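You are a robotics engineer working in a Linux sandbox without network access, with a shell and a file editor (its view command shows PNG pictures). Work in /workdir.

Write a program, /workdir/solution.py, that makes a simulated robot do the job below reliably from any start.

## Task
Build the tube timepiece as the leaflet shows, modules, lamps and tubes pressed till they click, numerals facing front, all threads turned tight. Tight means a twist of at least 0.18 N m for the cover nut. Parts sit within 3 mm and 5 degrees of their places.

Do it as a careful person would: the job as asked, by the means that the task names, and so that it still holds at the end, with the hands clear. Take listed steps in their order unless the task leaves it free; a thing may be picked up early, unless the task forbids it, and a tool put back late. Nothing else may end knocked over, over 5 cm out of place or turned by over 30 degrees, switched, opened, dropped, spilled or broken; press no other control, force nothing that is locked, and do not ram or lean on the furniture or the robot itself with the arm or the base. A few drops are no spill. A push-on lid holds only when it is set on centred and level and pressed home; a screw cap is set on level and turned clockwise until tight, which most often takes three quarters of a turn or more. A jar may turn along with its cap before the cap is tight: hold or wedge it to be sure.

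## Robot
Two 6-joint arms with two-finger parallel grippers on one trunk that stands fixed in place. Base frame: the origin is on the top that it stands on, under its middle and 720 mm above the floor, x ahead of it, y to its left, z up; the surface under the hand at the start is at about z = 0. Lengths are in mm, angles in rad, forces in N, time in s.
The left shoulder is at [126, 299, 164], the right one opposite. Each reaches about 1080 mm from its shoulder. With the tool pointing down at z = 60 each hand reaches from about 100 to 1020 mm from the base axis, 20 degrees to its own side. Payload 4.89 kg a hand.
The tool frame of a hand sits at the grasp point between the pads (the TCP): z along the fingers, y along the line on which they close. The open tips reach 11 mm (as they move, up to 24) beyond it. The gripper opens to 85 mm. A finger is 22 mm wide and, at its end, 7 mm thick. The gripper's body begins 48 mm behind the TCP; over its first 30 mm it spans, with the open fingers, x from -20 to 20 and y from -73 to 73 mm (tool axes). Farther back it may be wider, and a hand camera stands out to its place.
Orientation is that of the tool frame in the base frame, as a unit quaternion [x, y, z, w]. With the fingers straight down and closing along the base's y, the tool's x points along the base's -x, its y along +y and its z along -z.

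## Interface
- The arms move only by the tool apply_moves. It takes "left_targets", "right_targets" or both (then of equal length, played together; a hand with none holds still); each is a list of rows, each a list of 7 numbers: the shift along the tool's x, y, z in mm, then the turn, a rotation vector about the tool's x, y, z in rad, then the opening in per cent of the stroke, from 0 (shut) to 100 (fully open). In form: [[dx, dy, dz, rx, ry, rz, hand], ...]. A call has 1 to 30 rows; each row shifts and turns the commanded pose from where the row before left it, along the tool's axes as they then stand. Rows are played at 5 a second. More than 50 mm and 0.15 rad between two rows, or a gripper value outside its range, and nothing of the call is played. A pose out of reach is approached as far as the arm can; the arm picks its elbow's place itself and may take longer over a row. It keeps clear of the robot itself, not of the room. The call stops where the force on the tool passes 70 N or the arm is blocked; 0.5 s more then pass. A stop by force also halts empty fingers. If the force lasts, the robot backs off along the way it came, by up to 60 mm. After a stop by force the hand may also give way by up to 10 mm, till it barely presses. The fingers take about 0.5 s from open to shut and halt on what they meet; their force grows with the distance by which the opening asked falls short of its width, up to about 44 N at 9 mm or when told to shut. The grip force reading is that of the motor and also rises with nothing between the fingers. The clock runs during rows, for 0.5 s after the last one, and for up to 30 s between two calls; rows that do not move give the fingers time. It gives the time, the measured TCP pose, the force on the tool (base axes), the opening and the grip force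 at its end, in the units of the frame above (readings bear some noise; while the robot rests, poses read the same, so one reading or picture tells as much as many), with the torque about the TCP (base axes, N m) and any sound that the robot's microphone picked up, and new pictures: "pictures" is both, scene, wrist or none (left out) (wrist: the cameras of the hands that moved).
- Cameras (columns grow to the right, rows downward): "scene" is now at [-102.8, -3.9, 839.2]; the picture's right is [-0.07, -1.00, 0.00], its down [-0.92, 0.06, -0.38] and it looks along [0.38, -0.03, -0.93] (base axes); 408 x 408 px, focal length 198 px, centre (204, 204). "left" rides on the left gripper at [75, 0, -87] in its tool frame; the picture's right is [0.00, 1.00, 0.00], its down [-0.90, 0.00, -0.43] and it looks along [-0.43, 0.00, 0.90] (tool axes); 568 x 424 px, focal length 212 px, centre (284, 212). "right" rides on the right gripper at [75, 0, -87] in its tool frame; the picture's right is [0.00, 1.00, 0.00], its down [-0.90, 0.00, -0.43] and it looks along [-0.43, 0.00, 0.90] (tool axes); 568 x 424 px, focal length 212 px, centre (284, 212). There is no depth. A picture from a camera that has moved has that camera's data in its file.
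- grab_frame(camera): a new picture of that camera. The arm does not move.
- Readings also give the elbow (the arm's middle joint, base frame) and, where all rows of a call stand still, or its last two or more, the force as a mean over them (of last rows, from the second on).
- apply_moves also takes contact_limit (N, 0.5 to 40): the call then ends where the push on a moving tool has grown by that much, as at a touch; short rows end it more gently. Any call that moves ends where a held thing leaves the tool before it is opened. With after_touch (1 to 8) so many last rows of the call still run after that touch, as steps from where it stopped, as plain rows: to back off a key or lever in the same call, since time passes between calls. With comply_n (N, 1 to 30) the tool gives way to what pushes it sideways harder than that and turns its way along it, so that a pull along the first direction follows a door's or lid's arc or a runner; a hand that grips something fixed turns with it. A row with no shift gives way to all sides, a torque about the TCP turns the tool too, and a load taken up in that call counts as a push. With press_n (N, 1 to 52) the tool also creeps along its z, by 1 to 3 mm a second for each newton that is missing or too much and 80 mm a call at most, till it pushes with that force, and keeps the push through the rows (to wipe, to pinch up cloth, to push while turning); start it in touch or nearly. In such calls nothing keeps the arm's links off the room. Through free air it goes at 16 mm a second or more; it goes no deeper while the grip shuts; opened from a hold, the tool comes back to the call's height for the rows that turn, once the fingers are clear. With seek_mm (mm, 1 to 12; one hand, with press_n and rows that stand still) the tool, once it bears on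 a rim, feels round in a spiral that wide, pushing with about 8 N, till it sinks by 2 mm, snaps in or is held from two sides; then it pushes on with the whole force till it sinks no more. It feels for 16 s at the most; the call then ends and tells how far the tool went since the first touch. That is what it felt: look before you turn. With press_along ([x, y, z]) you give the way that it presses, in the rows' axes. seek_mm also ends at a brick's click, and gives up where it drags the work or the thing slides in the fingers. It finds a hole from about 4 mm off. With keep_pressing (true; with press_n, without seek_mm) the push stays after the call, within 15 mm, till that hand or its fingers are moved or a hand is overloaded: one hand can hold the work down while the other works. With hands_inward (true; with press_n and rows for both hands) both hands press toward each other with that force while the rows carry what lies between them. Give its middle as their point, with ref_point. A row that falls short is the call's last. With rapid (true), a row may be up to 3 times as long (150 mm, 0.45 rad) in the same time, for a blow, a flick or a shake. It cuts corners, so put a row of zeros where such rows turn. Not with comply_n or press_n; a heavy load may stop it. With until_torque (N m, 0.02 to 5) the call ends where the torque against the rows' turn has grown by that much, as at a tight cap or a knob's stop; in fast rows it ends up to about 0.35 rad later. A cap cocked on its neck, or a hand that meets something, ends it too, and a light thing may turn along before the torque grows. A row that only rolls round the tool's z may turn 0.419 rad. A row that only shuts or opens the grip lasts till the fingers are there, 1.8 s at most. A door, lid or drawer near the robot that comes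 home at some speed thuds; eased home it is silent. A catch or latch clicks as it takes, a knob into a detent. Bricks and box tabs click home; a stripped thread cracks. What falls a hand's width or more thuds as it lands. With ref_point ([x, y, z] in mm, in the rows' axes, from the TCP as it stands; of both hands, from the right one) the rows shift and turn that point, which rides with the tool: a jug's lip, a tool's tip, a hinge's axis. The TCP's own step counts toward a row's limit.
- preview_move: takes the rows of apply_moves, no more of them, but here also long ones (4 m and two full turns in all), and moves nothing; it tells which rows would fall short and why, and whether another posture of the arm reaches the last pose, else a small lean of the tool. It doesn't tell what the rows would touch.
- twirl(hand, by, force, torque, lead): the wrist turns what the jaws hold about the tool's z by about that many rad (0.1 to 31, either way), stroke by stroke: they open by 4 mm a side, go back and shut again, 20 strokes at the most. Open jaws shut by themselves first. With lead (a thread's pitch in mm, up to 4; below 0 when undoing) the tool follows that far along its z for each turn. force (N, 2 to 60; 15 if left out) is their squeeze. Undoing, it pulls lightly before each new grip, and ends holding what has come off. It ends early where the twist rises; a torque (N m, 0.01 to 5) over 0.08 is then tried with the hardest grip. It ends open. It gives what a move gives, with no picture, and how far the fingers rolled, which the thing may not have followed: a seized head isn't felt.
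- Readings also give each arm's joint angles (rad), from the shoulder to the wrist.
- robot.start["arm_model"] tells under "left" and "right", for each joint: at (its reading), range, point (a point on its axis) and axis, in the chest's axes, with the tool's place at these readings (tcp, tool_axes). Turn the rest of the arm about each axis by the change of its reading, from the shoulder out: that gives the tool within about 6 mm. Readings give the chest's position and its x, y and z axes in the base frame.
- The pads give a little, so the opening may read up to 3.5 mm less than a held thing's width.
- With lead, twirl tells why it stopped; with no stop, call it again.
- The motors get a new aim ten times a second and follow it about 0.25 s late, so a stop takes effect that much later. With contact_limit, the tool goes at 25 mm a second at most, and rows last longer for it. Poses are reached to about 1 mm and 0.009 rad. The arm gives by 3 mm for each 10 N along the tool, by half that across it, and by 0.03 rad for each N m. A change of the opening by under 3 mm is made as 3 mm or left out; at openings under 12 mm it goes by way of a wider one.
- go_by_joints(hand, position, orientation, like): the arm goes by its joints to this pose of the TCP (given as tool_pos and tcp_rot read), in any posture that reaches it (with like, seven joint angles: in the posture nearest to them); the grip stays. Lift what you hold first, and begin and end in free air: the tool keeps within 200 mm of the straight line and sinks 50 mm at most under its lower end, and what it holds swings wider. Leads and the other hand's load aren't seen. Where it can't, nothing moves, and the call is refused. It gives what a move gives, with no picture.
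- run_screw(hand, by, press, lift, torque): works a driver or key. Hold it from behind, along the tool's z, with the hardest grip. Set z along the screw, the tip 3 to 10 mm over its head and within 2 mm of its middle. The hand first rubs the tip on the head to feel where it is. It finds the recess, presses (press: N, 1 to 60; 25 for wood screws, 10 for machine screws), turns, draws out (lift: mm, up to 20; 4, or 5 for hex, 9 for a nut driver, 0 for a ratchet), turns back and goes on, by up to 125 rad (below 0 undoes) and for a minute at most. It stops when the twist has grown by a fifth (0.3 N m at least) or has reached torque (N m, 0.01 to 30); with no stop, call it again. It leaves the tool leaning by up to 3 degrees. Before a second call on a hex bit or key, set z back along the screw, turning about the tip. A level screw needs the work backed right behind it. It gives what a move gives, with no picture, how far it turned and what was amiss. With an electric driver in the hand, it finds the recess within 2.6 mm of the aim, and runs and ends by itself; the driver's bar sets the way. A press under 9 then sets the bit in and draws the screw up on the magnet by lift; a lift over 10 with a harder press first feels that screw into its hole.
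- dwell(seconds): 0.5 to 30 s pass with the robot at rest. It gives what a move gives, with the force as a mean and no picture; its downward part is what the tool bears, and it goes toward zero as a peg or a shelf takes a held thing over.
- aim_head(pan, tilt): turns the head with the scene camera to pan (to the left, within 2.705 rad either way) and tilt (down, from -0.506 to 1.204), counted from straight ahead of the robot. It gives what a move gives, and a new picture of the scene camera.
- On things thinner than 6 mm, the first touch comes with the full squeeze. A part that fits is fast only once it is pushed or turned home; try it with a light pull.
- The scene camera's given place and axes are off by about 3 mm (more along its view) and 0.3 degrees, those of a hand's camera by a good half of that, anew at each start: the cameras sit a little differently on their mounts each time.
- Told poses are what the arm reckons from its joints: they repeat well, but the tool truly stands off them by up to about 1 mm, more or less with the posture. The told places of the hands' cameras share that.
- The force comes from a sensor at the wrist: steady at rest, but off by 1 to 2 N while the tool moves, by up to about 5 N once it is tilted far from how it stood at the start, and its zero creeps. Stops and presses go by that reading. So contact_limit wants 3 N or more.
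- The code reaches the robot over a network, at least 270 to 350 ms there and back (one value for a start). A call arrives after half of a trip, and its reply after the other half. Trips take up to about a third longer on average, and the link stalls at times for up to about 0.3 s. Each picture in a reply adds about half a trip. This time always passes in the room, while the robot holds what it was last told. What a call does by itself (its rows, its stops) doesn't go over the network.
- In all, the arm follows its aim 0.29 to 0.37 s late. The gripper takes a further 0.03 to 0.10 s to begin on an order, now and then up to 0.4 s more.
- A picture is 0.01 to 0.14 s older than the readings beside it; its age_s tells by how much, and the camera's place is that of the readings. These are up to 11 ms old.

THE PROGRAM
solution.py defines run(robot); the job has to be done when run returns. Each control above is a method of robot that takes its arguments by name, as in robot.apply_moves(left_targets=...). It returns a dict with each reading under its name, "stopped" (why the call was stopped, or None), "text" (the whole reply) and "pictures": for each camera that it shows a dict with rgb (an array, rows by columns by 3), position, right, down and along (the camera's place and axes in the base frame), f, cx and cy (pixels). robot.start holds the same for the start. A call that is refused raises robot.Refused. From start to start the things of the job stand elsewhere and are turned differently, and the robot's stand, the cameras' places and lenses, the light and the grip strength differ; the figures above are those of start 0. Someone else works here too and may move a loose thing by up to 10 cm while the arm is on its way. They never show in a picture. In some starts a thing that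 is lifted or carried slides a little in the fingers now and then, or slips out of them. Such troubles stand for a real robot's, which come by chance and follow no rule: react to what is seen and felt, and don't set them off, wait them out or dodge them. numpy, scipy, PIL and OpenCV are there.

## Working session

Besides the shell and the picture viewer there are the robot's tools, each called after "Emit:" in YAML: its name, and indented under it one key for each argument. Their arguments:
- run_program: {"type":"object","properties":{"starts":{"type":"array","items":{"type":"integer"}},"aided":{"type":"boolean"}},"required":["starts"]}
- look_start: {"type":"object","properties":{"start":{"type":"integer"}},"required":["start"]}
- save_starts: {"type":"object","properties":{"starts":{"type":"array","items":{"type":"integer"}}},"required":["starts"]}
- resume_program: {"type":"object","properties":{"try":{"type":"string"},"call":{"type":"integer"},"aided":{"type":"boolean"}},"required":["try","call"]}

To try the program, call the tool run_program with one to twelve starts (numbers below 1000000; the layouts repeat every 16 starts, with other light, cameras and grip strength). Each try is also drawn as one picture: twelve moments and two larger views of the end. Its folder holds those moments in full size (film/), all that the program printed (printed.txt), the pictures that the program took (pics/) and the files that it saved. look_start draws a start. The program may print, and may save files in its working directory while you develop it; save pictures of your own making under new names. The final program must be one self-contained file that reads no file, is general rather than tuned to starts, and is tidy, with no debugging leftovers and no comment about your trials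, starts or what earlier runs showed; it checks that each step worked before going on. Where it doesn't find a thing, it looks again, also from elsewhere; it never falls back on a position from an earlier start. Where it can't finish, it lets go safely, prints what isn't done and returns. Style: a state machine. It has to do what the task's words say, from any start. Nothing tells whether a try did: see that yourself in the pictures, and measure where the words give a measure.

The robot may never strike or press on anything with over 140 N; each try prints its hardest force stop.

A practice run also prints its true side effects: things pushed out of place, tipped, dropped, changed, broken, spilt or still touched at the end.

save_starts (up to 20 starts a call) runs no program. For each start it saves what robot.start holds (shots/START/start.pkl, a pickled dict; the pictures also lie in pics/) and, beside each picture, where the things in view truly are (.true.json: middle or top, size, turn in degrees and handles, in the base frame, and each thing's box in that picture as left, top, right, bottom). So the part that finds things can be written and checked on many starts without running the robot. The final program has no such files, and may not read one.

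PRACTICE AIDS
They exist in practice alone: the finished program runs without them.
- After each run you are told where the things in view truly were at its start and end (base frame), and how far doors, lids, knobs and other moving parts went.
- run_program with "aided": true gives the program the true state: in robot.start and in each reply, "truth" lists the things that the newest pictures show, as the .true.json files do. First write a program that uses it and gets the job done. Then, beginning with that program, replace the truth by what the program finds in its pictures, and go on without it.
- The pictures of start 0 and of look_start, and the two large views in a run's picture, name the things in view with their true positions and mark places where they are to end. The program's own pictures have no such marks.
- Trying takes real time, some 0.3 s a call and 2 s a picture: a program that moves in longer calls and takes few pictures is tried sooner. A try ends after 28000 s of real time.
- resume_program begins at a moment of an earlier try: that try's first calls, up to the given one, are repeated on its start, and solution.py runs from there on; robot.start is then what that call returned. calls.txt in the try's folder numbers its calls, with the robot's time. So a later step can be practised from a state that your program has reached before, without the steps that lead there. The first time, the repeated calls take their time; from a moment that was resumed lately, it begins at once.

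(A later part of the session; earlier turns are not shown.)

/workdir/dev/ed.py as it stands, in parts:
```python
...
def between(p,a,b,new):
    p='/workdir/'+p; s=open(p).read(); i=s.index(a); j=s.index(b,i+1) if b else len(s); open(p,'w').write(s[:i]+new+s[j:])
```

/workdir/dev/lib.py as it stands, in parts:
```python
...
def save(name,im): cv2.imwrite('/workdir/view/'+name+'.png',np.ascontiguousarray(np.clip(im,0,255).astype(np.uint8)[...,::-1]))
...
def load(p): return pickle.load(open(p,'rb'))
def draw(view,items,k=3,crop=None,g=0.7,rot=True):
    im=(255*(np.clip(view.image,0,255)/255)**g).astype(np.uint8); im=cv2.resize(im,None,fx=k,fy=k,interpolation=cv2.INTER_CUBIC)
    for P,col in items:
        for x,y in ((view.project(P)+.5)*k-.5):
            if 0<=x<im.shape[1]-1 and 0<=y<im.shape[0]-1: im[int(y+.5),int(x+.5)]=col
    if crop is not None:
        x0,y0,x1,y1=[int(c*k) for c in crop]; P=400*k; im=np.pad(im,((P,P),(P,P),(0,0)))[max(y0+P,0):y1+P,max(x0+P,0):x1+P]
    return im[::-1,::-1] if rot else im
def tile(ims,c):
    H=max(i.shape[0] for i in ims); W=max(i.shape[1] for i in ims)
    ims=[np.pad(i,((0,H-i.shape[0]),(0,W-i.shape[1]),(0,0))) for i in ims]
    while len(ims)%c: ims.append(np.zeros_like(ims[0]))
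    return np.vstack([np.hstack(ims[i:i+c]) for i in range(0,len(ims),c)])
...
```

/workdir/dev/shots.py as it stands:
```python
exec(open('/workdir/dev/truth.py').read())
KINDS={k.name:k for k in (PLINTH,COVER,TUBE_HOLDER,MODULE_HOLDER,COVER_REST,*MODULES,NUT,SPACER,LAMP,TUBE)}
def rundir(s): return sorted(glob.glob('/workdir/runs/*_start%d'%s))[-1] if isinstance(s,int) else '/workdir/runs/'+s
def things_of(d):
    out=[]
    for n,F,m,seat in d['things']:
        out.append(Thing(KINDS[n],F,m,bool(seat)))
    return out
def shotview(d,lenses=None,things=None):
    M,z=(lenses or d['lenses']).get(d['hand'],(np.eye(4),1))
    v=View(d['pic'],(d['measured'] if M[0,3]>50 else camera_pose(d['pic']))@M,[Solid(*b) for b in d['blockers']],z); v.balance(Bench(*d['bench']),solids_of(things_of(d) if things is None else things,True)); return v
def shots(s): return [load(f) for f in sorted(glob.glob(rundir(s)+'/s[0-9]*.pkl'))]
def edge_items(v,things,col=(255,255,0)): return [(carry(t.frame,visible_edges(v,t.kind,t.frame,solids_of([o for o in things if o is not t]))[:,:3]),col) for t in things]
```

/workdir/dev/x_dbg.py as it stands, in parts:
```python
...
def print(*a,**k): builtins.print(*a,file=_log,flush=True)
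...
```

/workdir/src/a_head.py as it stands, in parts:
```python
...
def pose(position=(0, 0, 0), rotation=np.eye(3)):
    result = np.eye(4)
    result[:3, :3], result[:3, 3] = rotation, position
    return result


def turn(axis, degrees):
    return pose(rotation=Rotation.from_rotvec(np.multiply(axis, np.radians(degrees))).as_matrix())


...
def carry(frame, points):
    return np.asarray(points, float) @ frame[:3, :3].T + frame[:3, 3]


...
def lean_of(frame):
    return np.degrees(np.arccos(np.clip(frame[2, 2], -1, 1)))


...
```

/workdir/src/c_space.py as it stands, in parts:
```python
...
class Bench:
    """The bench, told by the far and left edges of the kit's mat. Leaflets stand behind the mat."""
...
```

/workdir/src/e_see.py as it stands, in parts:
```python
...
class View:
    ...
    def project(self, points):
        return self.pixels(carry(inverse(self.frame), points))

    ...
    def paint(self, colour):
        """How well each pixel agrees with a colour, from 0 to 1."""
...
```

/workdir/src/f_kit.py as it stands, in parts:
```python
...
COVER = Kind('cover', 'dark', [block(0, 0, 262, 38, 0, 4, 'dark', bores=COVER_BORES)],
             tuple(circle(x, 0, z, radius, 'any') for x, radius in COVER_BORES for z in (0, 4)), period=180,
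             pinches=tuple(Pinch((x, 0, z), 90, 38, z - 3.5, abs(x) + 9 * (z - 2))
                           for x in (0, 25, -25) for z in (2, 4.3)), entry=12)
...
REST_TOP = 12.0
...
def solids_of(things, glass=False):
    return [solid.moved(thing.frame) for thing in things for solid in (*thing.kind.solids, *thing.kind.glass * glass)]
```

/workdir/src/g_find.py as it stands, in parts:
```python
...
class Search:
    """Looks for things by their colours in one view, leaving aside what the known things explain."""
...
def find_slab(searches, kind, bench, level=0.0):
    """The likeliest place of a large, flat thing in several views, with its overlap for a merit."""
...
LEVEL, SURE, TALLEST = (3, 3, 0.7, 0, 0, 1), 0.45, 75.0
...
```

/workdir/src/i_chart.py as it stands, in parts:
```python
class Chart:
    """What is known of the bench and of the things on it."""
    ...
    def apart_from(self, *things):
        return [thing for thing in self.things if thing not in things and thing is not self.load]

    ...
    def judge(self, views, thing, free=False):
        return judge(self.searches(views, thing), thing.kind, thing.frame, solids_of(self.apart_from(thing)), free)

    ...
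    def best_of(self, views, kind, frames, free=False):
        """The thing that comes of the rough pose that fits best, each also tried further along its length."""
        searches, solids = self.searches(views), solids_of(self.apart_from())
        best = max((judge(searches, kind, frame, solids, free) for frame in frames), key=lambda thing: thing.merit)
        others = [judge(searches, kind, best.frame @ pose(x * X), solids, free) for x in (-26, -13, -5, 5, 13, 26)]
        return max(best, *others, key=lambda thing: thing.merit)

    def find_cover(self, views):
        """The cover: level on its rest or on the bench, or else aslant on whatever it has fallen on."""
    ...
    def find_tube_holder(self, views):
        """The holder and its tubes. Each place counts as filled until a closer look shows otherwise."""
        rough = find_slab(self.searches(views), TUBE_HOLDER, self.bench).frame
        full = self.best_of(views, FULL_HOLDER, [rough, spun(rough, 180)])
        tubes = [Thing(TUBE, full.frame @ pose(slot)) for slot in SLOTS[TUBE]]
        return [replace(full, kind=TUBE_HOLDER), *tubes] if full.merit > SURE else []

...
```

```bash
cd /workdir; cat src/b_arm.py | sed -n 1,85p; sed -n 1,214p src/c_space.py
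```

```text
# ---------------------------------------------------------------- the arms' geometry

SHOULDER = np.array([60.0, -420.0, 164.0])
CAMERA = np.array([75.0, 0.0, -87.0])
MIRROR = {'right': np.diag([1.0, 1, 1, 1]), 'left': np.diag([1.0, -1, 1, 1])}
JOINT_LOW = np.array([-2.9, -1.55, 0.25, -1.05, 0.3, -3.0])
JOINT_HIGH = np.array([2.9, 1.85, 2.76, 4.6, 2.84, 3.0])
PARKED = np.array([1.57, 0.0, 0.6, 3.5, 1.57, 0.0])
LINKS = {'foot': (75, 2), 'column': (60, 3), 'shoulder': (60, 3), 'upper': (50, 10), 'elbow': (55, 3),
         'fore': (38, 11), 'wrist1': (40, 4), 'wrist2': (40, 4), 'gripper': (40, 6), 'knuckles': (23, 5),
         'pads': (11, 3), 'camera': (20, 2)}
LINK_OF = np.repeat(np.arange(len(LINKS)), [count for _, count in LINKS.values()])
RADII = np.array([radius for radius, _ in LINKS.values()], float)[LINK_OF]
WIDER = RADII + np.array([0, 0, 6, 12, 18, 0, 0, 0, 0, 0, 0, 0])[LINK_OF]
ALONG = np.concatenate([np.linspace(0, 1, count) for _, count in LINKS.values()])[:, None]
MAY_MEET = np.array([5, 5, 5, 6, 8, 8, 99, 99, 99, 99, 99, 99])[LINK_OF][:, None] <= LINK_OF
MAST = np.vstack([[[0, 0, 0, 45], [0, 0, 40, 45], [-110, 0, 840, 70]],
                  np.linspace([-50, 0, 90, 20], [-130, 0, 800, 20], 24)])


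def forward(hand, q):
    """The tool's pose, and spheres that fill the arm, at the six joint angles q."""
    ahead = np.array([np.cos(q[0]), np.sin(q[0]), 0])
    side = np.array([-ahead[1], ahead[0], 0])
    pitch = q[1] + q[2] - q[3] + np.pi / 2
    upper, fore, wrist, level = (np.sin(a) * ahead + np.cos(a) * Z
                                 for a in (q[1], q[1] + q[2], pitch, pitch + np.pi / 2))
    shoulder = SHOULDER + 138 * side
    elbow = shoulder + 425 * upper - 131 * side
    first = elbow + 392 * fore
    second = first + 127 * side
    third = second + 100 * wrist
    z = level * np.sin(q[4]) + side * np.cos(q[4])
    x = (side * np.sin(q[4]) - level * np.cos(q[4])) * np.sin(q[5]) - wrist * np.cos(q[5])
    y = (side * np.sin(q[4]) - level * np.cos(q[4])) * np.cos(q[5]) + wrist * np.sin(q[5])
    tcp = third + 242 * z
    ends = np.array([
        (SHOULDER - 164 * Z, SHOULDER - 100 * Z), (SHOULDER - 100 * Z, SHOULDER + 20 * Z),
        (shoulder - 100 * side, shoulder + 20 * side), (shoulder, shoulder + 400 * upper),
        (elbow + 20 * side, elbow + 140 * side), (elbow, first), (first - 20 * side, second),
        (second - 20 * wrist, third), (third - 20 * z, tcp - 85 * z),
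        (tcp - 50 * (z + y), tcp - 50 * (z - y)), (tcp + 10 * z - 18 * y, tcp + 10 * z + 18 * y),
        (tcp + 80 * x - 100 * z - 10 * y, tcp + 80 * x - 100 * z + 10 * y)])[LINK_OF]
    mirror = MIRROR[hand]
    spheres = (ends[:, 0] + ALONG * (ends[:, 1] - ends[:, 0])) @ mirror[:3, :3]
    return mirror @ pose(tcp, np.column_stack([x, y, z])) @ mirror, spheres


def joints_for(hand, tool):
    """The joint angles of the elbow-up posture for this tool pose, or None if it is out of range."""
    tool = MIRROR[hand] @ tool @ MIRROR[hand]
    x, z = tool[:3, 0], tool[:3, 2]
    third = tool[:3, 3] - 242 * z - SHOULDER
    radius = np.hypot(third[0], third[1])
    if radius < 150:
        return None
    heading = wrap(np.arctan2(third[1], third[0]) - np.arcsin(134 / radius), 2 * np.pi)
    ahead = np.array([np.cos(heading), np.sin(heading), 0])
    side = np.array([-ahead[1], ahead[0], 0])
    swing = np.arccos(np.clip(z @ side, -1, 1))
    pitch = np.arctan2(z @ ahead, z[2]) - np.pi / 2
    wrist = np.sin(pitch) * ahead + np.cos(pitch) * Z
    level = np.cos(pitch) * ahead - np.sin(pitch) * Z
    first = third - 100 * wrist
    cosine = ((first @ ahead) ** 2 + first[2] ** 2 - 425 ** 2 - 392 ** 2) / (2 * 425 * 392)
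    if abs(cosine) > 1:
        return None
    bend = np.arccos(cosine)
    lift = np.arctan2(first @ ahead, first[2]) - np.arctan2(392 * np.sin(bend), 425 + 392 * cosine)
    roll = np.arctan2(x @ (side * np.sin(swing) - level * np.cos(swing)), -x @ wrist)
    q = np.array([heading, lift, bend, (lift + bend + np.pi / 2 - pitch + 1.3) % (2 * np.pi) - 1.3, swing, roll])
    return q if np.all((q >= JOINT_LOW) & (q <= JOINT_HIGH)) else None


def gaps(a, b):
    return np.sqrt(np.maximum((a * a).sum(1)[:, None] + (b * b).sum(1) - 2 * a @ b.T, 0))


def self_clearance(spheres, others):
    """How much room an arm has beyond what the robot keeps from itself."""
    return min((gaps(spheres, spheres) - WIDER[:, None] - RADII)[MAY_MEET].min() - 30,
               (gaps(spheres, others) - RADII[:, None] - RADII).min() - 35,
               (gaps(spheres, MAST[:, :3]) - WIDER[:, None] - MAST[:, 3]).min() - 26)


def tip_reach(opening):
    """How far the fingertips stand beyond the tool's origin at this opening."""
    return np.sqrt(57.5 ** 2 - (opening / 2 - 5.5) ** 2) - 33


def lattice(*axes):
    return np.stack(np.meshgrid(*axes, indexing='ij'), axis=-1).reshape(-1, len(axes)).astype(float)


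FINGER = np.vstack([lattice((-11, -4, 4, 11), (0, 7.5), (0, -7, -14)),
                    lattice((-11, -4, 4, 11), (0, 7, 14), (-20, -29, -38)),
                    lattice((-19, -10, 0, 10, 19), (0, 10, 20, 31), (-46, -58))])


def finger_points(opening):
    finger = FINGER + (0, opening / 2, tip_reach(opening))
    return np.vstack([finger, finger * (1, -1, 1)])


# ---------------------------------------------------------------- the bench and what stands on it

@dataclass
class Solid:
    """A box or, with a radius, a cylinder. Bores are round holes through it: place along x and radius."""
    frame: np.ndarray
    half: tuple
    radius: float = 0.0
    colour: str = 'any'
    bores: tuple = ()
    edged: bool = True

    def moved(self, frame):
        return replace(self, frame=frame @ self.frame)

    def points(self):
        spans = [np.linspace(-h, h, max(2, int(h / 6) + 2)) for h in self.half]
        points = lattice(*spans)
        if self.radius:
            points[:, :2] *= self.radius / np.maximum(np.hypot(*points[:, :2].T), self.radius)[:, None]
        return carry(self.frame, points)

    def corners(self):
        return carry(self.frame, (DRUM if self.radius else CUBE) * self.half)


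CUBE = lattice((1, -1), (1, -1), (1, -1))
DRUM = np.array([(np.cos(angle), np.sin(angle), z) for z in (1, -1) for angle in np.arange(16) * np.pi / 8])


def block(x, y, length, width, bottom, top, colour='any', **more):
    return Solid(pose((x, y, (bottom + top) / 2)), (length / 2, width / 2, (top - bottom) / 2), 0, colour, **more)


def cylinder(x, y, radius, bottom, top, colour='any', **more):
    return Solid(pose((x, y, (bottom + top) / 2)), (radius, radius, (top - bottom) / 2), radius, colour, **more)


class Clutter:
    """Distances from points to a set of solids."""

    def __init__(self, solids, hollow=False):
        solids = list(solids) or [block(0, 0, 1, 1, -100, -99)]
        frames = np.array([inverse(solid.frame) for solid in solids])
        self.axes, self.offsets = frames[:, :3, :3].transpose(0, 2, 1), frames[:, None, :3, 3]
        self.radii = np.array([solid.radius for solid in solids])[:, None]
        self.half = np.array([solid.half for solid in solids])[:, None]
        self.bores = [(index, *bore) for index, solid in enumerate(solids) for bore in solid.bores] if hollow else []

    def distances(self, points):
        local = points @ self.axes + self.offsets
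        beyond = np.abs(local) - self.half
        x, y = beyond[..., 0] + self.radii, beyond[..., 1] + self.radii
        side = np.hypot(np.maximum(x, 0), np.maximum(y, 0)) + np.minimum(np.maximum(x, y), 0) - self.radii
        for index, place, radius in self.bores:
            side[index] = np.maximum(side[index], radius - np.hypot(local[index, :, 0] - place, local[index, :, 1]))
        z = beyond[..., 2]
        return (np.hypot(np.maximum(side, 0), np.maximum(z, 0)) + np.minimum(np.maximum(side, z), 0)).min(0)


MAT_DEPTH, MAT_LENGTH = 218, 900


@dataclass
class Bench:
    """The bench, told by the far and left edges of the kit's mat. Leaflets stand behind the mat."""
    far: float
    left: float

    def clearance(self, points, radii):
        x, y, z = (points + np.outer(radii, (1, 1, -1))).T
        lean = 5 + 0.5 * np.maximum(points[:, 2] - radii / 4, 0)
        beside_leaflet = np.abs(points[:, 1] - self.left + 520) > 170 - radii
        behind = np.maximum(self.far + np.where(beside_leaflet, np.minimum(lean, 40), lean) - x, z - 275)
        over_neighbour = np.minimum(np.minimum(z - 230, self.far - 50 - x), self.left + 230 - y)
        return min(behind.min(), np.maximum(self.left + 135 - y, over_neighbour).min())

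    def holds(self, points, margin=0):
        """Which points lie over the part of the bench that belongs to this kit."""
        x, y = points[..., 0], points[..., 1]
        return ((x > -40 - margin) & (x < self.far + 15 + margin)
                & (y > self.left - MAT_LENGTH - 130 - margin) & (y < self.left + 120 + margin))

    def on_mat(self, points):
        return ((np.abs(points[..., 0] - self.far + MAT_DEPTH / 2) < MAT_DEPTH / 2)
                & (np.abs(points[..., 1] - self.left + MAT_LENGTH / 2) < MAT_LENGTH / 2))


class Planner:
    """Tells whether a pose is free for one arm and finds ways between poses, keeping off the shunned postures."""
    LOW_LINKS = LINK_OF >= list(LINKS).index('wrist1')
    BULK = LOW_LINKS & (LINK_OF != list(LINKS).index('pads'))

    def __init__(self, hand, other_joints, bench, solids, floor=0.0, shunned=()):
        self.hand, self.bench, self.clutter, self.floor = hand, bench, Clutter(solids), floor
        self.shunned = np.reshape(shunned, (-1, 6))
        self.others = forward(HANDS[hand == 'right'], other_joints)[1]

    def room(self, tool, opening, load=None):
        """The arm's room from the robot itself, and the hand's room from everything else."""
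        q = joints_for(self.hand, tool)
        if q is None:
            return -99.0, -99.0
        spheres = forward(self.hand, q)[1]
        own = min(self_clearance(spheres, self.others), *(160 * np.linalg.norm(self.shunned - q, axis=1) - 30),
                  *(150 * np.minimum(q - JOINT_LOW, JOINT_HIGH - q)))
        if own < -20:
            return own, -99.0
        points = carry(tool, finger_points(opening) if load is None else np.vstack([finger_points(opening), load]))
        radii = np.concatenate([RADII[self.BULK] + 8, np.zeros(len(points))])
        near = np.vstack([spheres[self.BULK], points])
        things = (np.minimum(self.clutter.distances(near), near[:, 2] - self.floor) - radii).min()
        walls = min(self.bench.clearance(spheres, RADII), self.bench.clearance(points, np.zeros(len(points))))
        return own, min(things, walls)

    def sees(self, tool, target):
        """Whether the line from the hand's camera to the target is clear of the robot and of tall things."""
        ray = np.linspace(target, carry(tool, CAMERA), 30)[1:]
        spheres = forward(self.hand, joints_for(self.hand, tool))[1]
        behind = LINK_OF < list(LINKS).index('wrist1')
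        robot = np.vstack([np.column_stack([spheres, RADII])[behind], np.column_stack([self.others, RADII]), MAST])
        return (gaps(ray, robot[:, :3]) - robot[:, 3]).min() > 14 and self.clutter.distances(ray[3:]).min() > 4

    def sweep(self, start, goal):
        """Poses along the straight way through joint space; near the bench at evenly changing height."""
        first, last = joints_for(self.hand, start), joints_for(self.hand, goal)
        count = max(2, int(distance(start, goal) / 46), int(angle_between(start, goal) / 8))
        while True:
            path = [forward(self.hand, q)[0] for q in np.linspace(first, last, count)]
            if max(start[2, 3], goal[2, 3]) < 400:
                for tool, height in zip(path, np.linspace(start[2, 3], goal[2, 3], count)):
                    tool[2, 3] = height
            if all(distance(a, b) < 46 and angle_between(a, b) < 8 for a, b in zip(path, path[1:])):
                return path
            count += 1 + count // 8

    def route(self, start, goal, opening, load=None):
        """A free path of poses from start to goal, as low and as direct as may be, or None."""
        ends = [(end, self.room(end, opening, load)) for end in (start, goal)]

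        def free(tool):
            wanted = np.min([np.add(room, -1 + max(distance(tool, end) - 25, 0) / 3) for end, room in ends], axis=0)
            return np.all(np.array(self.room(tool, opening, load)) >= np.clip(wanted, (-15, -20), (12, 14)))

        def leg(a, b):
            if not (free(a) and free(b)):
                return None
            path = self.sweep(a, b)
            halves = [straight(p, q, 23)[0] for p, q in zip(path, path[1:])]
            if not all(free(tool) for tool in path[::4] + path + halves):
                return None
            jumps = np.diff([joints_for(self.hand, tool) for tool in path], axis=0)
            return [*path[1:], b] if np.abs(jumps).max() < 0.45 else None

        def raised(tool, height):
            return shifted(tool, max(height - tool[2, 3], 0) * Z)

        for height in (0, 110, 135, 160, 200):
            stops = [start, raised(start, height), raised(goal, height), goal]
            legs = [leg(a, b) for a, b in zip(stops, stops[1:]) if not np.allclose(a, b)]
            if all(legs):
                return sum(legs, [])
        return self.explore(start, goal, leg, [raised(end, 170) for end in (start, goal)])

    def escape(self, start, opening, load=None):
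        """The shortest straight way from a cramped pose to a free one on which the room never shrinks."""
        if min(self.room(start, opening, load)) < 0:
            for step in sorted(lattice(range(-320, 81, 40), range(-320, 321, 40), (40, 80, 120)), key=np.linalg.norm):
                if min(self.room(shifted(start, step), opening, load)) > 15:
                    path = straight(start, shifted(start, step), 25)
                    rooms = [min(*self.room(tool, opening, load), 15) for tool in [start, *path]]
                    if np.all(rooms > np.maximum.accumulate(rooms) - 3):
                        return path
        return []

    def explore(self, start, goal, leg, stops):
        """Grows ways from both ends through ever more distant stops until two of them meet."""
        first, last = joints_for(self.hand, start), joints_for(self.hand, goal)
        if first is None or last is None:
            return None
        chance, sides = np.random.default_rng(0), ([[start]], [[goal]])
        for spread in np.linspace(0.2, 1.2, 250):
            q = first + chance.random() * (last - first) + spread * chance.normal(size=6) * (1, .6, .7, .5, .3, .5)
            stop = stops.pop() if stops else forward(self.hand, np.clip(q, JOINT_LOW + 0.1, JOINT_HIGH - 0.1))[0]
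            ways = []
            for side in sides:
                near = sorted(side, key=lambda way: 10 * len(way) + distance(way[-1], stop))[:4]
                ways.append(next((way + path for way in near if (path := leg(way[-1], stop))), None))
                if ways[-1]:
                    side.append(ways[-1])
            if all(ways):
                return ways[0][1:] + ways[1][-2::-1]
        return None
```

```bash
cd /workdir; cat dev/c3.py | head -70; sed -n 598,606p runs/048_start74/log.txt | cut -c1-150
```

```text
exec(open('/workdir/dev/lib.py').read()); exec(open('/workdir/dev/shots.py').read())
def why(hand,tool):
    q=joints_for(hand,tool); S=forward(hand,q)[1]; O=forward(HANDS[hand=='right'],PARKED)[1]; N=list(LINKS)
    g=np.where(MAY_MEET,gaps(S,S)-RADII[:,None]-RADII,999); i,j=np.unravel_index(g.argmin(),g.shape)
    h=gaps(S,O)-RADII[:,None]-RADII; k,l=np.unravel_index(h.argmin(),h.shape)
    m=gaps(S,MAST[:,:3])-RADII[:,None]-MAST[:,3]; a,b=np.unravel_index(m.argmin(),m.shape)
    return 'q %s self %.0f %s-%s other %.0f %s-%s mast %.0f %s-%d'%(q,g.min(),N[LINK_OF[i]],N[LINK_OF[j]],h.min(),N[LINK_OF[k]],N[LINK_OF[l]],m.min(),N[LINK_OF[a]],b)
import re
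def shot_after(run,line,state='[locate]',nth=1):
    L=open('/workdir/runs/%s/log.txt'%run).read().split('\n'); n=None
    for l in L[line:]:
        if l.startswith('   shot'): n=int(l.split()[1])
        if l.startswith(state):
            nth-=1
            if not nth: return n,l
def pic_of(run,n,kind=None,w=90,k=3,at=None):
    d=load('/workdir/runs/%s/s%03d.pkl'%(run,n)); v=shotview(d); T=things_of(d)
    return draw(v,edge_items(v,[t for t in T if t.kind is kind]),k,around(v,at,w))
bring: DROP cover at [191. 231. 114.]
[recover] t 1605.9 call 864 cpu 0.0 
   shot 134 left t 1610.0 [174. 244. 145.] yaw -165 lean 0
      UNCHARTED cover [([218.0, 242.0, 43.0], 12)]
      host 0.56 [0.24 0.17 0.59] -0.1 afresh
[review] t 1610.0 call 868 cpu 0.9 
   shot 135 left t 1617.1 [183. 249. 184.] yaw -105 lean 0
   shot 136 left t 1626.8 [177. 203. 184.] yaw 90 lean 0
   shot 137 left t 1633.3 [ 87. 138. 123.] yaw 15 lean 5
```

```bash
cd /workdir; cat dev/shots.py | head -50; cat > /tmp/a.py <<'E'
exec(open('/workdir/dev/c3.py').read())
ims=[]
for run,n in (('048_start74',135),('048_start74',136),('048_start71',None),('048_start68',None)):
    if n is None:
        line={'048_start71':536,'048_start68':458}[run]
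        L=open('/workdir/runs/%s/log.txt'%run).read().split('\n')
        n=[int(l.split()[1]) for l in L[line:line+12] if l.startswith('   shot')][1]
    d=load('/workdir/runs/%s/s%03d.pkl'%(run,n)); v=shotview(d); print(run,n)
    ims.append(draw(v,[],1,None))
save(tile(ims,2),'c1')
E
python3 /tmp/a.py
```

```text
exec(open('/workdir/dev/truth.py').read())
KINDS={k.name:k for k in (PLINTH,COVER,TUBE_HOLDER,MODULE_HOLDER,COVER_REST,*MODULES,NUT,SPACER,LAMP,TUBE)}
def rundir(s): return sorted(glob.glob('/workdir/runs/*_start%d'%s))[-1] if isinstance(s,int) else '/workdir/runs/'+s
def things_of(d):
    out=[]
    for n,F,m,seat in d['things']:
        out.append(Thing(KINDS[n],F,m,bool(seat)))
    return out
def shotview(d,lenses=None,things=None):
    M,z=(lenses or d['lenses']).get(d['hand'],(np.eye(4),1))
    v=View(d['pic'],(d['measured'] if M[0,3]>50 else camera_pose(d['pic']))@M,[Solid(*b) for b in d['blockers']],z); v.balance(Bench(*d['bench']),solids_of(things_of(d) if things is None else things,True)); return v
def shots(s): return [load(f) for f in sorted(glob.glob(rundir(s)+'/s[0-9]*.pkl'))]
def edge_items(v,things,col=(255,255,0)): return [(carry(t.frame,visible_edges(v,t.kind,t.frame,solids_of([o for o in things if o is not t]))[:,:3]),col) for t in things]
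048_start74 135
048_start74 136
048_start71 133
048_start68 116Traceback (most recent call last):
  File "/tmp/a.py", line 10, in <module>
    save(tile(ims,2),'c1')
    ~~~~^^^^^^^^^^^^^^^^^^
  File "<string>", line 4, in save
numpy._core._exceptions._UFuncNoLoopError: ufunc 'add' did not contain a loop with signature matching types (dtype('<U14'), dtype('uint8')) -> None
```

```bash
cd /workdir; sed -i "s/save(tile(ims,2),'c1')/save('c1',tile(ims,2))/" /tmp/a.py; python3 /tmp/a.py; ls -t view | head -1
```

```text
048_start74 135
048_start74 136
048_start71 133
048_start68 116
c1.png
```

View /workdir/view/c1.png

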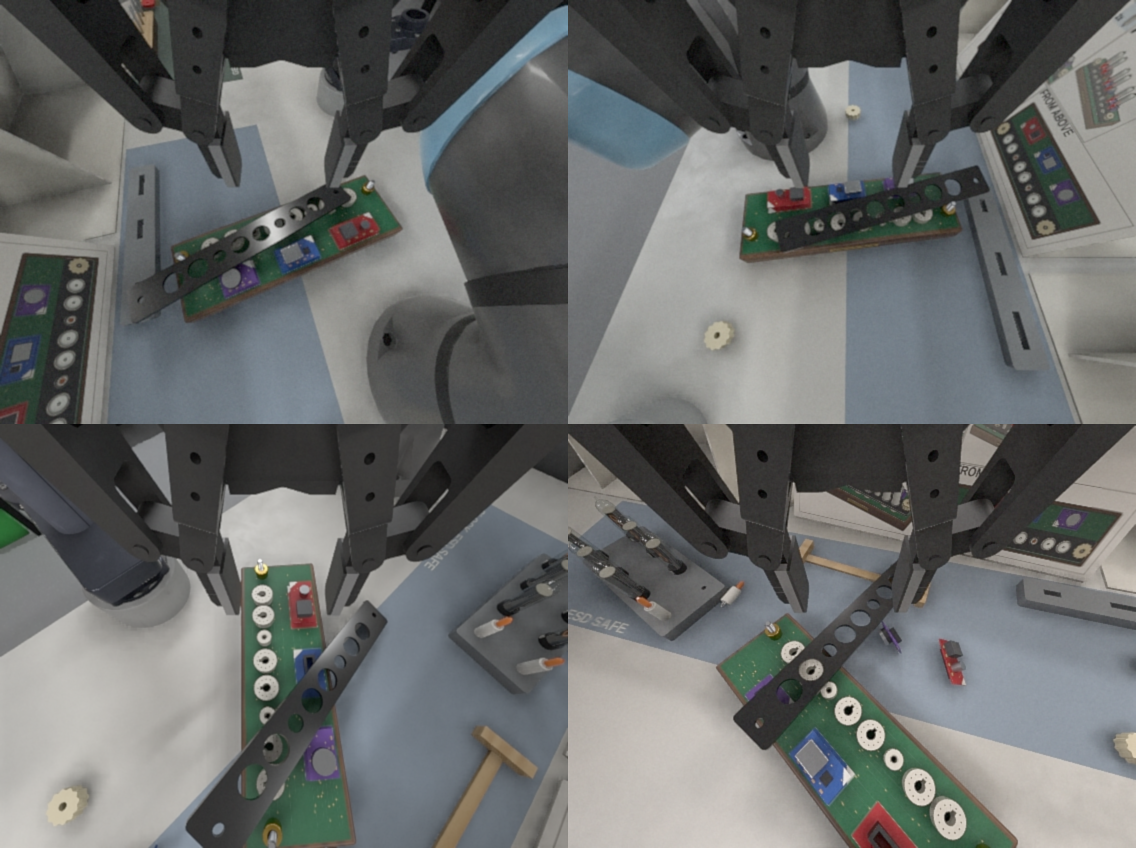

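```bash
cd /workdir; cat dev/truth.py | head -30; cat > dev/cv.py <<'E'
exec(open('/workdir/dev/c3.py').read())
import time,sys
DEBUG=False
cases=[]
for d in sorted(glob.glob('/workdir/runs/04[78]_start*')):
    L=open(d+'/log.txt').read().split('\n')
    for i,l in enumerate(L):
        if 'DROP cover' in l:
            ns=[];tr=None
            for m in L[i+1:i+60]:
                if m.startswith('   shot'): ns.append(int(m.split()[1]))
                if 'UNCHARTED cover' in m and tr is None: tr=eval(m.split('cover ')[1])[0]
                if m.startswith(('[plan','GIVEUP')): break
            if tr: cases.append((d,ns[:4],tr))
for d,ns,tr in cases:
    out=[]; t0=time.time()
    for n in ns:
        D=load(d+'/s%03d.pkl'%n); T=[t for t in things_of(D) if t.kind is not COVER]; v=shotview(D,things=T)
        c=Chart(Bench(*D['bench'])); c.things=T; c.floor=0
        f=c.find_cover([v])
        out.append('%.2f/%.0f/t%.0f'%(f[0].merit,np.linalg.norm(f[0].middle-tr[0]),lean_of(f[0].frame)) if f else '-')
    print(d[-11:],tr,*out,'%.1fs'%((time.time()-t0)/len(ns)))
E
python3 dev/cv.py
```

```text
exec(open('/workdir/dev/d1.py').read().split("if __name__=='__main__':\n  for")[0])
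KIND={v:k for k,v in NAMES.items()}
BENCH={0:(440,470),1:(438,424),2:(438,676),3:(440,520),4:(438,470),5:(438,470),6:(390,474),7:(438,472),8:(385,424),9:(440,472),10:(390,922),11:(438,470),12:(440,472),13:(440,472),14:(440,472),15:(390,422)}
def true_things(s,L=None):
    L=L or layout(s); out=[]; H=holder_from(L); out.append(Thing(TUBE_HOLDER,H))
    for t in L:
        k=KIND.get(t['name'])
        if not k: continue
        x,y,z=t['centre']
        if k is PLINTH: F=upright(x,y,0,t['yaw'])
        elif t['tilt'] and k is LAMP: F=upright(x,y,0,t['yaw'])@k.lying(90)
        elif t['tilt'] and k is TIMEKEEPER: F=upright(x,y,0,t['yaw'])@k.lying(36)
        elif t['tilt']: F=upright(x,y,z,t['yaw'])@turn(Y,12)@pose(-k.middle)
        else: F=upright(x,y,{COVER:12,TUBE:7,LAMP:7}.get(k,7 if k in MODULES and z>14 else 0),t['yaw'])
        out.append(Thing(k,F))
        if k is COVER: out.append(Thing(COVER_REST,upright(x,y,0,t['yaw'])))
    M=[t for t in out if t.kind in MODULES and abs(t.frame[2,3]-7)<.01]
    m=M[0]; out.append(Thing(MODULE_HOLDER,shifted(m.frame@pose(({SUPPLY:-72,CONTROLLER:5,TIMEKEEPER:82}[m.kind],0,0)),-7*Z)))
    if s==2: out.append(Thing(LAMP,H@pose((75,26,7))))
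    if s==10: out.append(Thing(NUT,upright(330,520,0)))
    return out
047_start49 ([365.0, -26.0, 9.0], 3) 0.49/52/t12 0.69/7/t0 0.85/1/t4 0.66/7/t0 2.7s
047_start50 ([338.0, 289.0, 15.0], 1) 0.74/2/t0 0.75/1/t0 0.74/1/t0 0.74/1/t0 1.7s
047_start52 ([383.0, 38.0, 14.0], 0) 0.73/2/t0 0.77/1/t0 0.76/1/t0 0.78/1/t1 2.3s
047_start55 ([309.0, 41.0, 18.0], 62) - - - - 4.6s
047_start59 ([314.0, 31.0, 8.0], 3) 0.53/17/t3 0.70/6/t0 0.79/1/t4 0.77/1/t4 5.0s
047_start60 ([234.0, 57.0, 2.0], 0) 0.80/1/t0 0.68/2/t0 0.78/1/t0 0.82/1/t0 2.0s
047_start62 ([375.0, 69.0, 14.0], 0) 0.74/1/t0 0.83/1/t1 0.74/1/t0 0.59/16/t15 1.9s
048_start64 ([350.0, 74.0, 18.0], 7) 0.45/59/t13 0.63/17/t0 0.81/1/t7 0.55/18/t24 3.2s
048_start65 ([283.0, 4.0, 28.0], 11) - - 0.67/2/t11 - 1.4s
048_start66 ([369.0, 300.0, 14.0], 0) - 0.79/1/t0 0.77/0/t0 0.81/1/t2 1.7s
048_start67 ([292.0, 133.0, 2.0], 0) 0.86/1/t0 0.79/1/t0 0.81/1/t0 0.84/1/t1 2.2s
048_start68 ([289.0, 23.0, 32.0], 8) - - - - 0.5s
048_start69 ([417.0, 19.0, 10.0], 24) - 0.79/2/t25 0.81/1/t24 - 2.9s
048_start70 ([274.0, 45.0, 2.0], 180) 0.81/0/t0 0.78/0/t0 - 0.80/0/t0 1.5s
048_start71 ([234.0, 54.0, 38.0], 21) - - - - 1.9s
048_start73 ([324.0, -37.0, 2.0], 0) 0.72/2/t0 0.86/1/t0 0.87/1/t0 0.71/1/t0 1.9s
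048_start74 ([218.0, 242.0, 43.0], 12) - - - - 0.5s
048_start75 ([297.0, 75.0, 24.0], 10) - 0.81/2/t10 0.80/1/t10 0.80/2/t9 4.0s
```

```bash
cd /workdir; grep -n "def paint" -A32 src/e_see.py; grep -n "PAINTS\b" -A22 src/e_see.py | head -40; cat > /tmp/a.py <<'E'
exec(open('/workdir/dev/c3.py').read())
ims=[]
for run,n in (('048_start74',135),('048_start74',136),('048_start71',133),('048_start68',116)):
    D=load('/workdir/runs/%s/s%03d.pkl'%(run,n)); T=[t for t in things_of(D) if t.kind is not COVER]; v=shotview(D,things=T)
    b=Bench(*D['bench']); S=Search(v,b,T)
    e=v.paint('dark')*(1-S.explained)*v.clear+0.25*(1-v.clear)
    im=np.dstack([(e*255).astype(np.uint8)]*3).copy()
    for lv,col in ((0,(255,0,0)),(12,(0,255,0)),(24,(0,128,255)),(40,(255,255,0))):
        f=find_slab([S],COVER,b,lv).frame
        P=v.project(carry(f,np.array([(131,19,4),(131,-19,4),(-131,-19,4),(-131,19,4.)])))
        cv2.polylines(im,[P.astype(np.int32)],True,col,1)
    ims.append(im)
save('c1',tile(ims,2))
E
python3 /tmp/a.py
```

```text
189:    def paint(self, colour):
190-        """How well each pixel agrees with a colour, from 0 to 1."""
191-        if colour not in self.paints:
192-            paint, (red, blue, brightness) = PAINTS[colour], np.moveaxis(self.tones, -1, 0)
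193-            saturation = np.hypot(red, blue)
194-            self.paints[colour] = np.minimum.reduce([
195-                within(np.degrees(np.arctan2(blue, red)), paint.hue, 10), within(brightness, paint.brightness, 0.25),
196-                within(saturation, paint.saturation, 0.01 + 0.25 * saturation), self.clear]).astype(np.float32)
197-        return self.paints[colour]
198-
199-    def shows(self, points, solids=(), margin=0.6):
200-        """Which points are in the picture with nothing in the way."""
201-        seen = self.inside(self.project(points))
202-        clutter, rays = Clutter([*self.blockers, *solids], hollow=True), self.eye - points
203-        lengths = np.linalg.norm(rays, axis=1)
204-        travelled = np.full(len(points), 2.5)
205-        for _ in range(45):
206-            open_ = np.flatnonzero(seen & (travelled < lengths - 25))
207-            if not len(open_):
208-                break
209-            room = clutter.distances(points[open_] + rays[open_] * (travelled / lengths)[open_, None])
210-            seen[open_] = room > np.minimum(margin, 0.1 * travelled[open_] - 0.3)
211-            travelled[open_] += np.maximum(room, 1.2)
212-        return seen
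213-
214-    def across(self, edges, relative):
215-        """The edges' pixels and their outward normals in the picture."""
216-        points = carry(relative, edges[:, :3])
217-        pixels = self.pixels(points)
218-        along = self.pixels(points + 0.1 * edges[:, 3:6] @ relative[:3, :3].T) - pixels
219-        out = self.pixels(points + 0.1 * edges[:, 6:9] @ relative[:3, :3].T) - pixels
220-        normals = along[:, ::-1] * (1, -1) / (np.linalg.norm(along, axis=1, keepdims=True) + 1e-9)
221-        return pixels, normals * np.where((normals * out).sum(1, keepdims=True) < 0, -1, 1)
15:PAINTS = {
16-    'any': Paint(),
17-    'white': Paint(saturation=(-1, 0.11), brightness=(-0.55, 9), tint=LIGHTER),
18-    'grey': Paint(saturation=(-1, 0.115), brightness=(-1.25, -0.2)),
19-    'mica': Paint(saturation=(-1, 0.13), brightness=(-0.9, 9)),
20-    'metal': Paint(saturation=(-1, 0.13), brightness=(-1.4, 9)),
21-    'dark': Paint(saturation=(-1, 0.3), brightness=(-9, -1.15)),
22-    'black': Paint(brightness=(-9, -1.0), tint=DARKER),
23-    'red': Paint((-16, 25), (0.3, 9), tint=(0.7, -0.7, -0.5)),
24-    'purple': Paint((48, 88), (0.28, 9), tint=(0.3, -1.1, 0.6)),
25-    'blue': Paint((104, 142), (0.38, 9), tint=(-0.9, -0.2, 0.8)),
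26-    'green': Paint((-172, -135), (0.35, 9), tint=(-0.9, 0.9, -0.2)),
27-    'orange': Paint((-50, -18), (0.26, 9), (-1.1, 9), (0.9, -0.2, -0.8)),
28-    'brass': Paint((-92, -54), (0.24, 9), tint=(0.7, 0.3, -1.1)),
29-    'wood': Paint((-70, 15), (0.08, 0.6)),
30-    'cream': Paint((-100, -55), (0.1, 0.25), (-0.6, 9), (1.0, 0.5, -1.2))}
31-MAT_TONE, BENCH_TONE = np.array([-0.12, 0.12, -0.3]), np.array([-0.01, -0.01, 0.13])
32-
33-
34-def tones(image):
35-    """Red against green, blue against green, and brightness, all as logarithms."""
36-    red, green, blue = np.moveaxis(np.log(image + 6), -1, 0)
37-    return np.stack([red - green, blue - green, (red + green + blue) / 3], axis=-1)
--
51:    return np.hstack(np.broadcast_arrays(points, tangents, outward, np.array(PAINTS[colour].tint, float)))
52-
53-
54-def moved_edges(edges, frame):
55-    return np.hstack([carry(frame, edges[:, :3]), edges[:, 3:6] @ frame[:3, :3].T,
56-                      edges[:, 6:9] @ frame[:3, :3].T, edges[:, 9:]])
57-
58-
59-def segment(start, end, outward, colour):
60-    start, end = np.array(start, float), np.array(end, float)
61-    length = np.linalg.norm(end - start)
62-    count = int(length / (1.2 + length / 120))
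63-    shares = (np.arange(count)[:, None] + 1) / (count + 1)
64-    return outline(start + shares * (end - start), (end - start) / length, outward, colour)
65-
66-
```

View /workdir/view/c1.png

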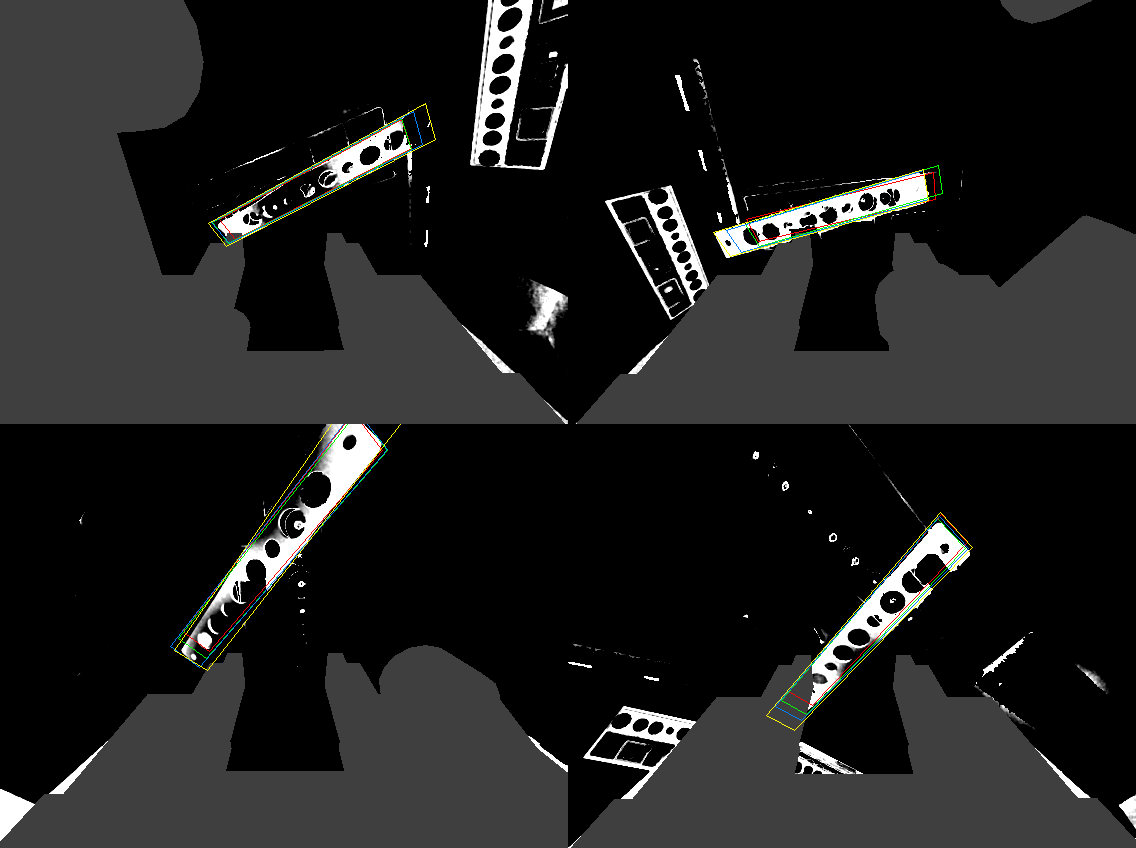

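```bash
cd /workdir; cat dev/ed.py; grep -n "RELEASE" src/*.py dev/x_*.py dev/p*.py | cut -c1-150; cat > /tmp/e.py <<'E'
exec(open('/workdir/dev/ed.py').read())
p='/workdir/src/i_chart.py'
between(p,'    def best_of(','    def find_tube_holder(','''    def best_of(self, views, kind, frames, free=False):
        """The thing that comes of the rough pose that fits best, each also tried further along its length."""
        def merit(thing):
            return thing.merit * (lean_of(thing.frame) < 45)

        searches, solids = self.searches(views), solids_of(self.apart_from())
        best = max((judge(searches, kind, frame, solids, free) for frame in frames), key=merit)
        others = [judge(searches, kind, best.frame @ pose(x * X), solids, free) for x in (-26, -13, -5, 5, 13, 26)]
        return max(best, *others, key=merit)

    def find_cover(self, views):
        """The cover: level on its rest or on the bench, or else aslant on whatever it has fallen on."""
        searches = self.searches(views)
        slabs = [find_slab(searches, COVER, self.bench, level) for level in (REST_TOP, 0)]
        cover = self.best_of(views, COVER, [slab.frame for slab in slabs])
        if cover.merit < 0.62 and max(slab.merit for slab in slabs) > 0.2:
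            slabs += [find_slab(searches, COVER, self.bench, level) for level in (24, 40)]
            frames = [slab.frame @ turn(Y, pitch) @ turn(X, roll) for slab in slabs
                      for pitch, roll in ((0, 0), (9, 0), (-9, 0), (0, 25), (0, -25))]
            cover = max(cover, self.best_of(views, COVER, frames, free=True), key=lambda thing: thing.merit)
        return [cover] if cover.merit > SURE else []

''')
E
python3 /tmp/e.py; cat dev/lib.py | head -12; python3 dev/cv.py
```

```text
def sub(p,a,b,n=1):
    p='/workdir/'+p; s=open(p).read(); assert s.count(a)>=1,(p,a); open(p,'w').write(s.replace(a,b) if n==0 else s.replace(a,b,n))
def between(p,a,b,new):
    p='/workdir/'+p; s=open(p).read(); i=s.index(a); j=s.index(b,i+1) if b else len(s); open(p,'w').write(s[:i]+new+s[j:])
src/h_grasp.py:7:HOVER, RELEASE, SWEEP, STROKE = 55.0, 9.0, 24, 15
src/h_grasp.py:112:    opening, lean = pinch.width + RELEASE, lean_of(tool @ DOWN)
src/k_build.py:304:                                                           grasp.pinch.width + RELEASE)
src/k_build.py:512:        start, depth, opening = on_grid(arm.aim), self.grasp.held[2, 3], self.grasp.pinch.width + RELEASE
src/k_build.py:547:        arm.grip(self.grasp.pinch.width + RELEASE)
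import glob,pickle,sys,json,os
for f in sorted(glob.glob('/workdir/src/*.py')): exec(compile(open(f).read(),f,'exec'))
np.set_printoptions(precision=2,suppress=True,linewidth=200)
def save(name,im): cv2.imwrite('/workdir/view/'+name+'.png',np.ascontiguousarray(np.clip(im,0,255).astype(np.uint8)[...,::-1]))
MOUNT0=pose((75,0,-87),np.array([[0,-np.cos(.4443),-np.sin(.4443)],[1,0,0],[0,-np.sin(.4443),np.cos(.4443)]]))
def load(p): return pickle.load(open(p,'rb'))
def draw(view,items,k=3,crop=None,g=0.7,rot=True):
    im=(255*(np.clip(view.image,0,255)/255)**g).astype(np.uint8); im=cv2.resize(im,None,fx=k,fy=k,interpolation=cv2.INTER_CUBIC)
    for P,col in items:
        for x,y in ((view.project(P)+.5)*k-.5):
            if 0<=x<im.shape[1]-1 and 0<=y<im.shape[0]-1: im[int(y+.5),int(x+.5)]=col
    if crop is not None:
047_start49 ([365.0, -26.0, 9.0], 3) 0.49/52/t12 0.69/7/t0 0.85/1/t4 0.66/7/t0 2.7s
047_start50 ([338.0, 289.0, 15.0], 1) 0.74/2/t0 0.75/1/t0 0.74/1/t0 0.74/1/t0 1.5s
047_start52 ([383.0, 38.0, 14.0], 0) 0.73/2/t0 0.77/1/t0 0.76/1/t0 0.78/1/t1 2.0s
047_start55 ([309.0, 41.0, 18.0], 62) - - - - 4.7s
047_start59 ([314.0, 31.0, 8.0], 3) 0.53/17/t3 0.70/6/t0 0.79/1/t4 0.77/1/t4 5.1s
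047_start60 ([234.0, 57.0, 2.0], 0) 0.80/1/t0 0.68/2/t0 0.78/1/t0 0.82/1/t0 2.1s
047_start62 ([375.0, 69.0, 14.0], 0) 0.74/1/t0 0.83/1/t1 0.74/1/t0 0.59/16/t15 2.1s
048_start64 ([350.0, 74.0, 18.0], 7) 0.45/59/t13 0.63/17/t0 0.81/1/t7 0.55/18/t24 3.2s
048_start65 ([283.0, 4.0, 28.0], 11) - - 0.67/2/t11 - 1.4s
048_start66 ([369.0, 300.0, 14.0], 0) - 0.79/1/t0 0.77/0/t0 0.81/1/t2 1.8s
048_start67 ([292.0, 133.0, 2.0], 0) 0.86/1/t0 0.79/1/t0 0.81/1/t0 0.84/1/t1 2.2s
048_start68 ([289.0, 23.0, 32.0], 8) - - - - 0.5s
048_start69 ([417.0, 19.0, 10.0], 24) - 0.79/2/t25 0.81/1/t24 - 3.4s
048_start70 ([274.0, 45.0, 2.0], 180) 0.81/0/t0 0.78/0/t0 - 0.80/0/t0 1.7s
048_start71 ([234.0, 54.0, 38.0], 21) - - - - 1.9s
048_start73 ([324.0, -37.0, 2.0], 0) 0.72/2/t0 0.86/1/t0 0.87/1/t0 0.71/1/t0 1.9s
048_start74 ([218.0, 242.0, 43.0], 12) - - - - 0.5s
048_start75 ([297.0, 75.0, 24.0], 10) - 0.81/2/t10 0.80/1/t10 0.80/2/t9 4.1sTraceback (most recent call last):
  File "/tmp/e.py", line 3, in <module>
    between(p,'    def best_of(','    def find_tube_holder(','''    def best_of(self, views, kind, frames, free=False):
    ~~~~~~~^^^^^^^^^^^^^^^^^^^^^^^^^^^^^^^^^^^^^^^^^^^^^^^^^^^^^^^^^^^^^^^^^^^^^^^^^^^^^^^^^^^^^^^^^^^^^^^^^^^^^^^^^^^^
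            """The thing that comes of the rough pose that fits best, each also tried further along its length."""
            ^^^^^^^^^^^^^^^^^^^^^^^^^^^^^^^^^^^^^^^^^^^^^^^^^^^^^^^^^^^^^^^^^^^^^^^^^^^^^^^^^^^^^^^^^^^^^^^^^^^^^^
    ...<19 lines>...
    
    
    ''')
    ^^^^
  File "<string>", line 4, in between
FileNotFoundError: [Errno 2] No such file or directory: '/workdir//workdir/src/i_chart.py'
```

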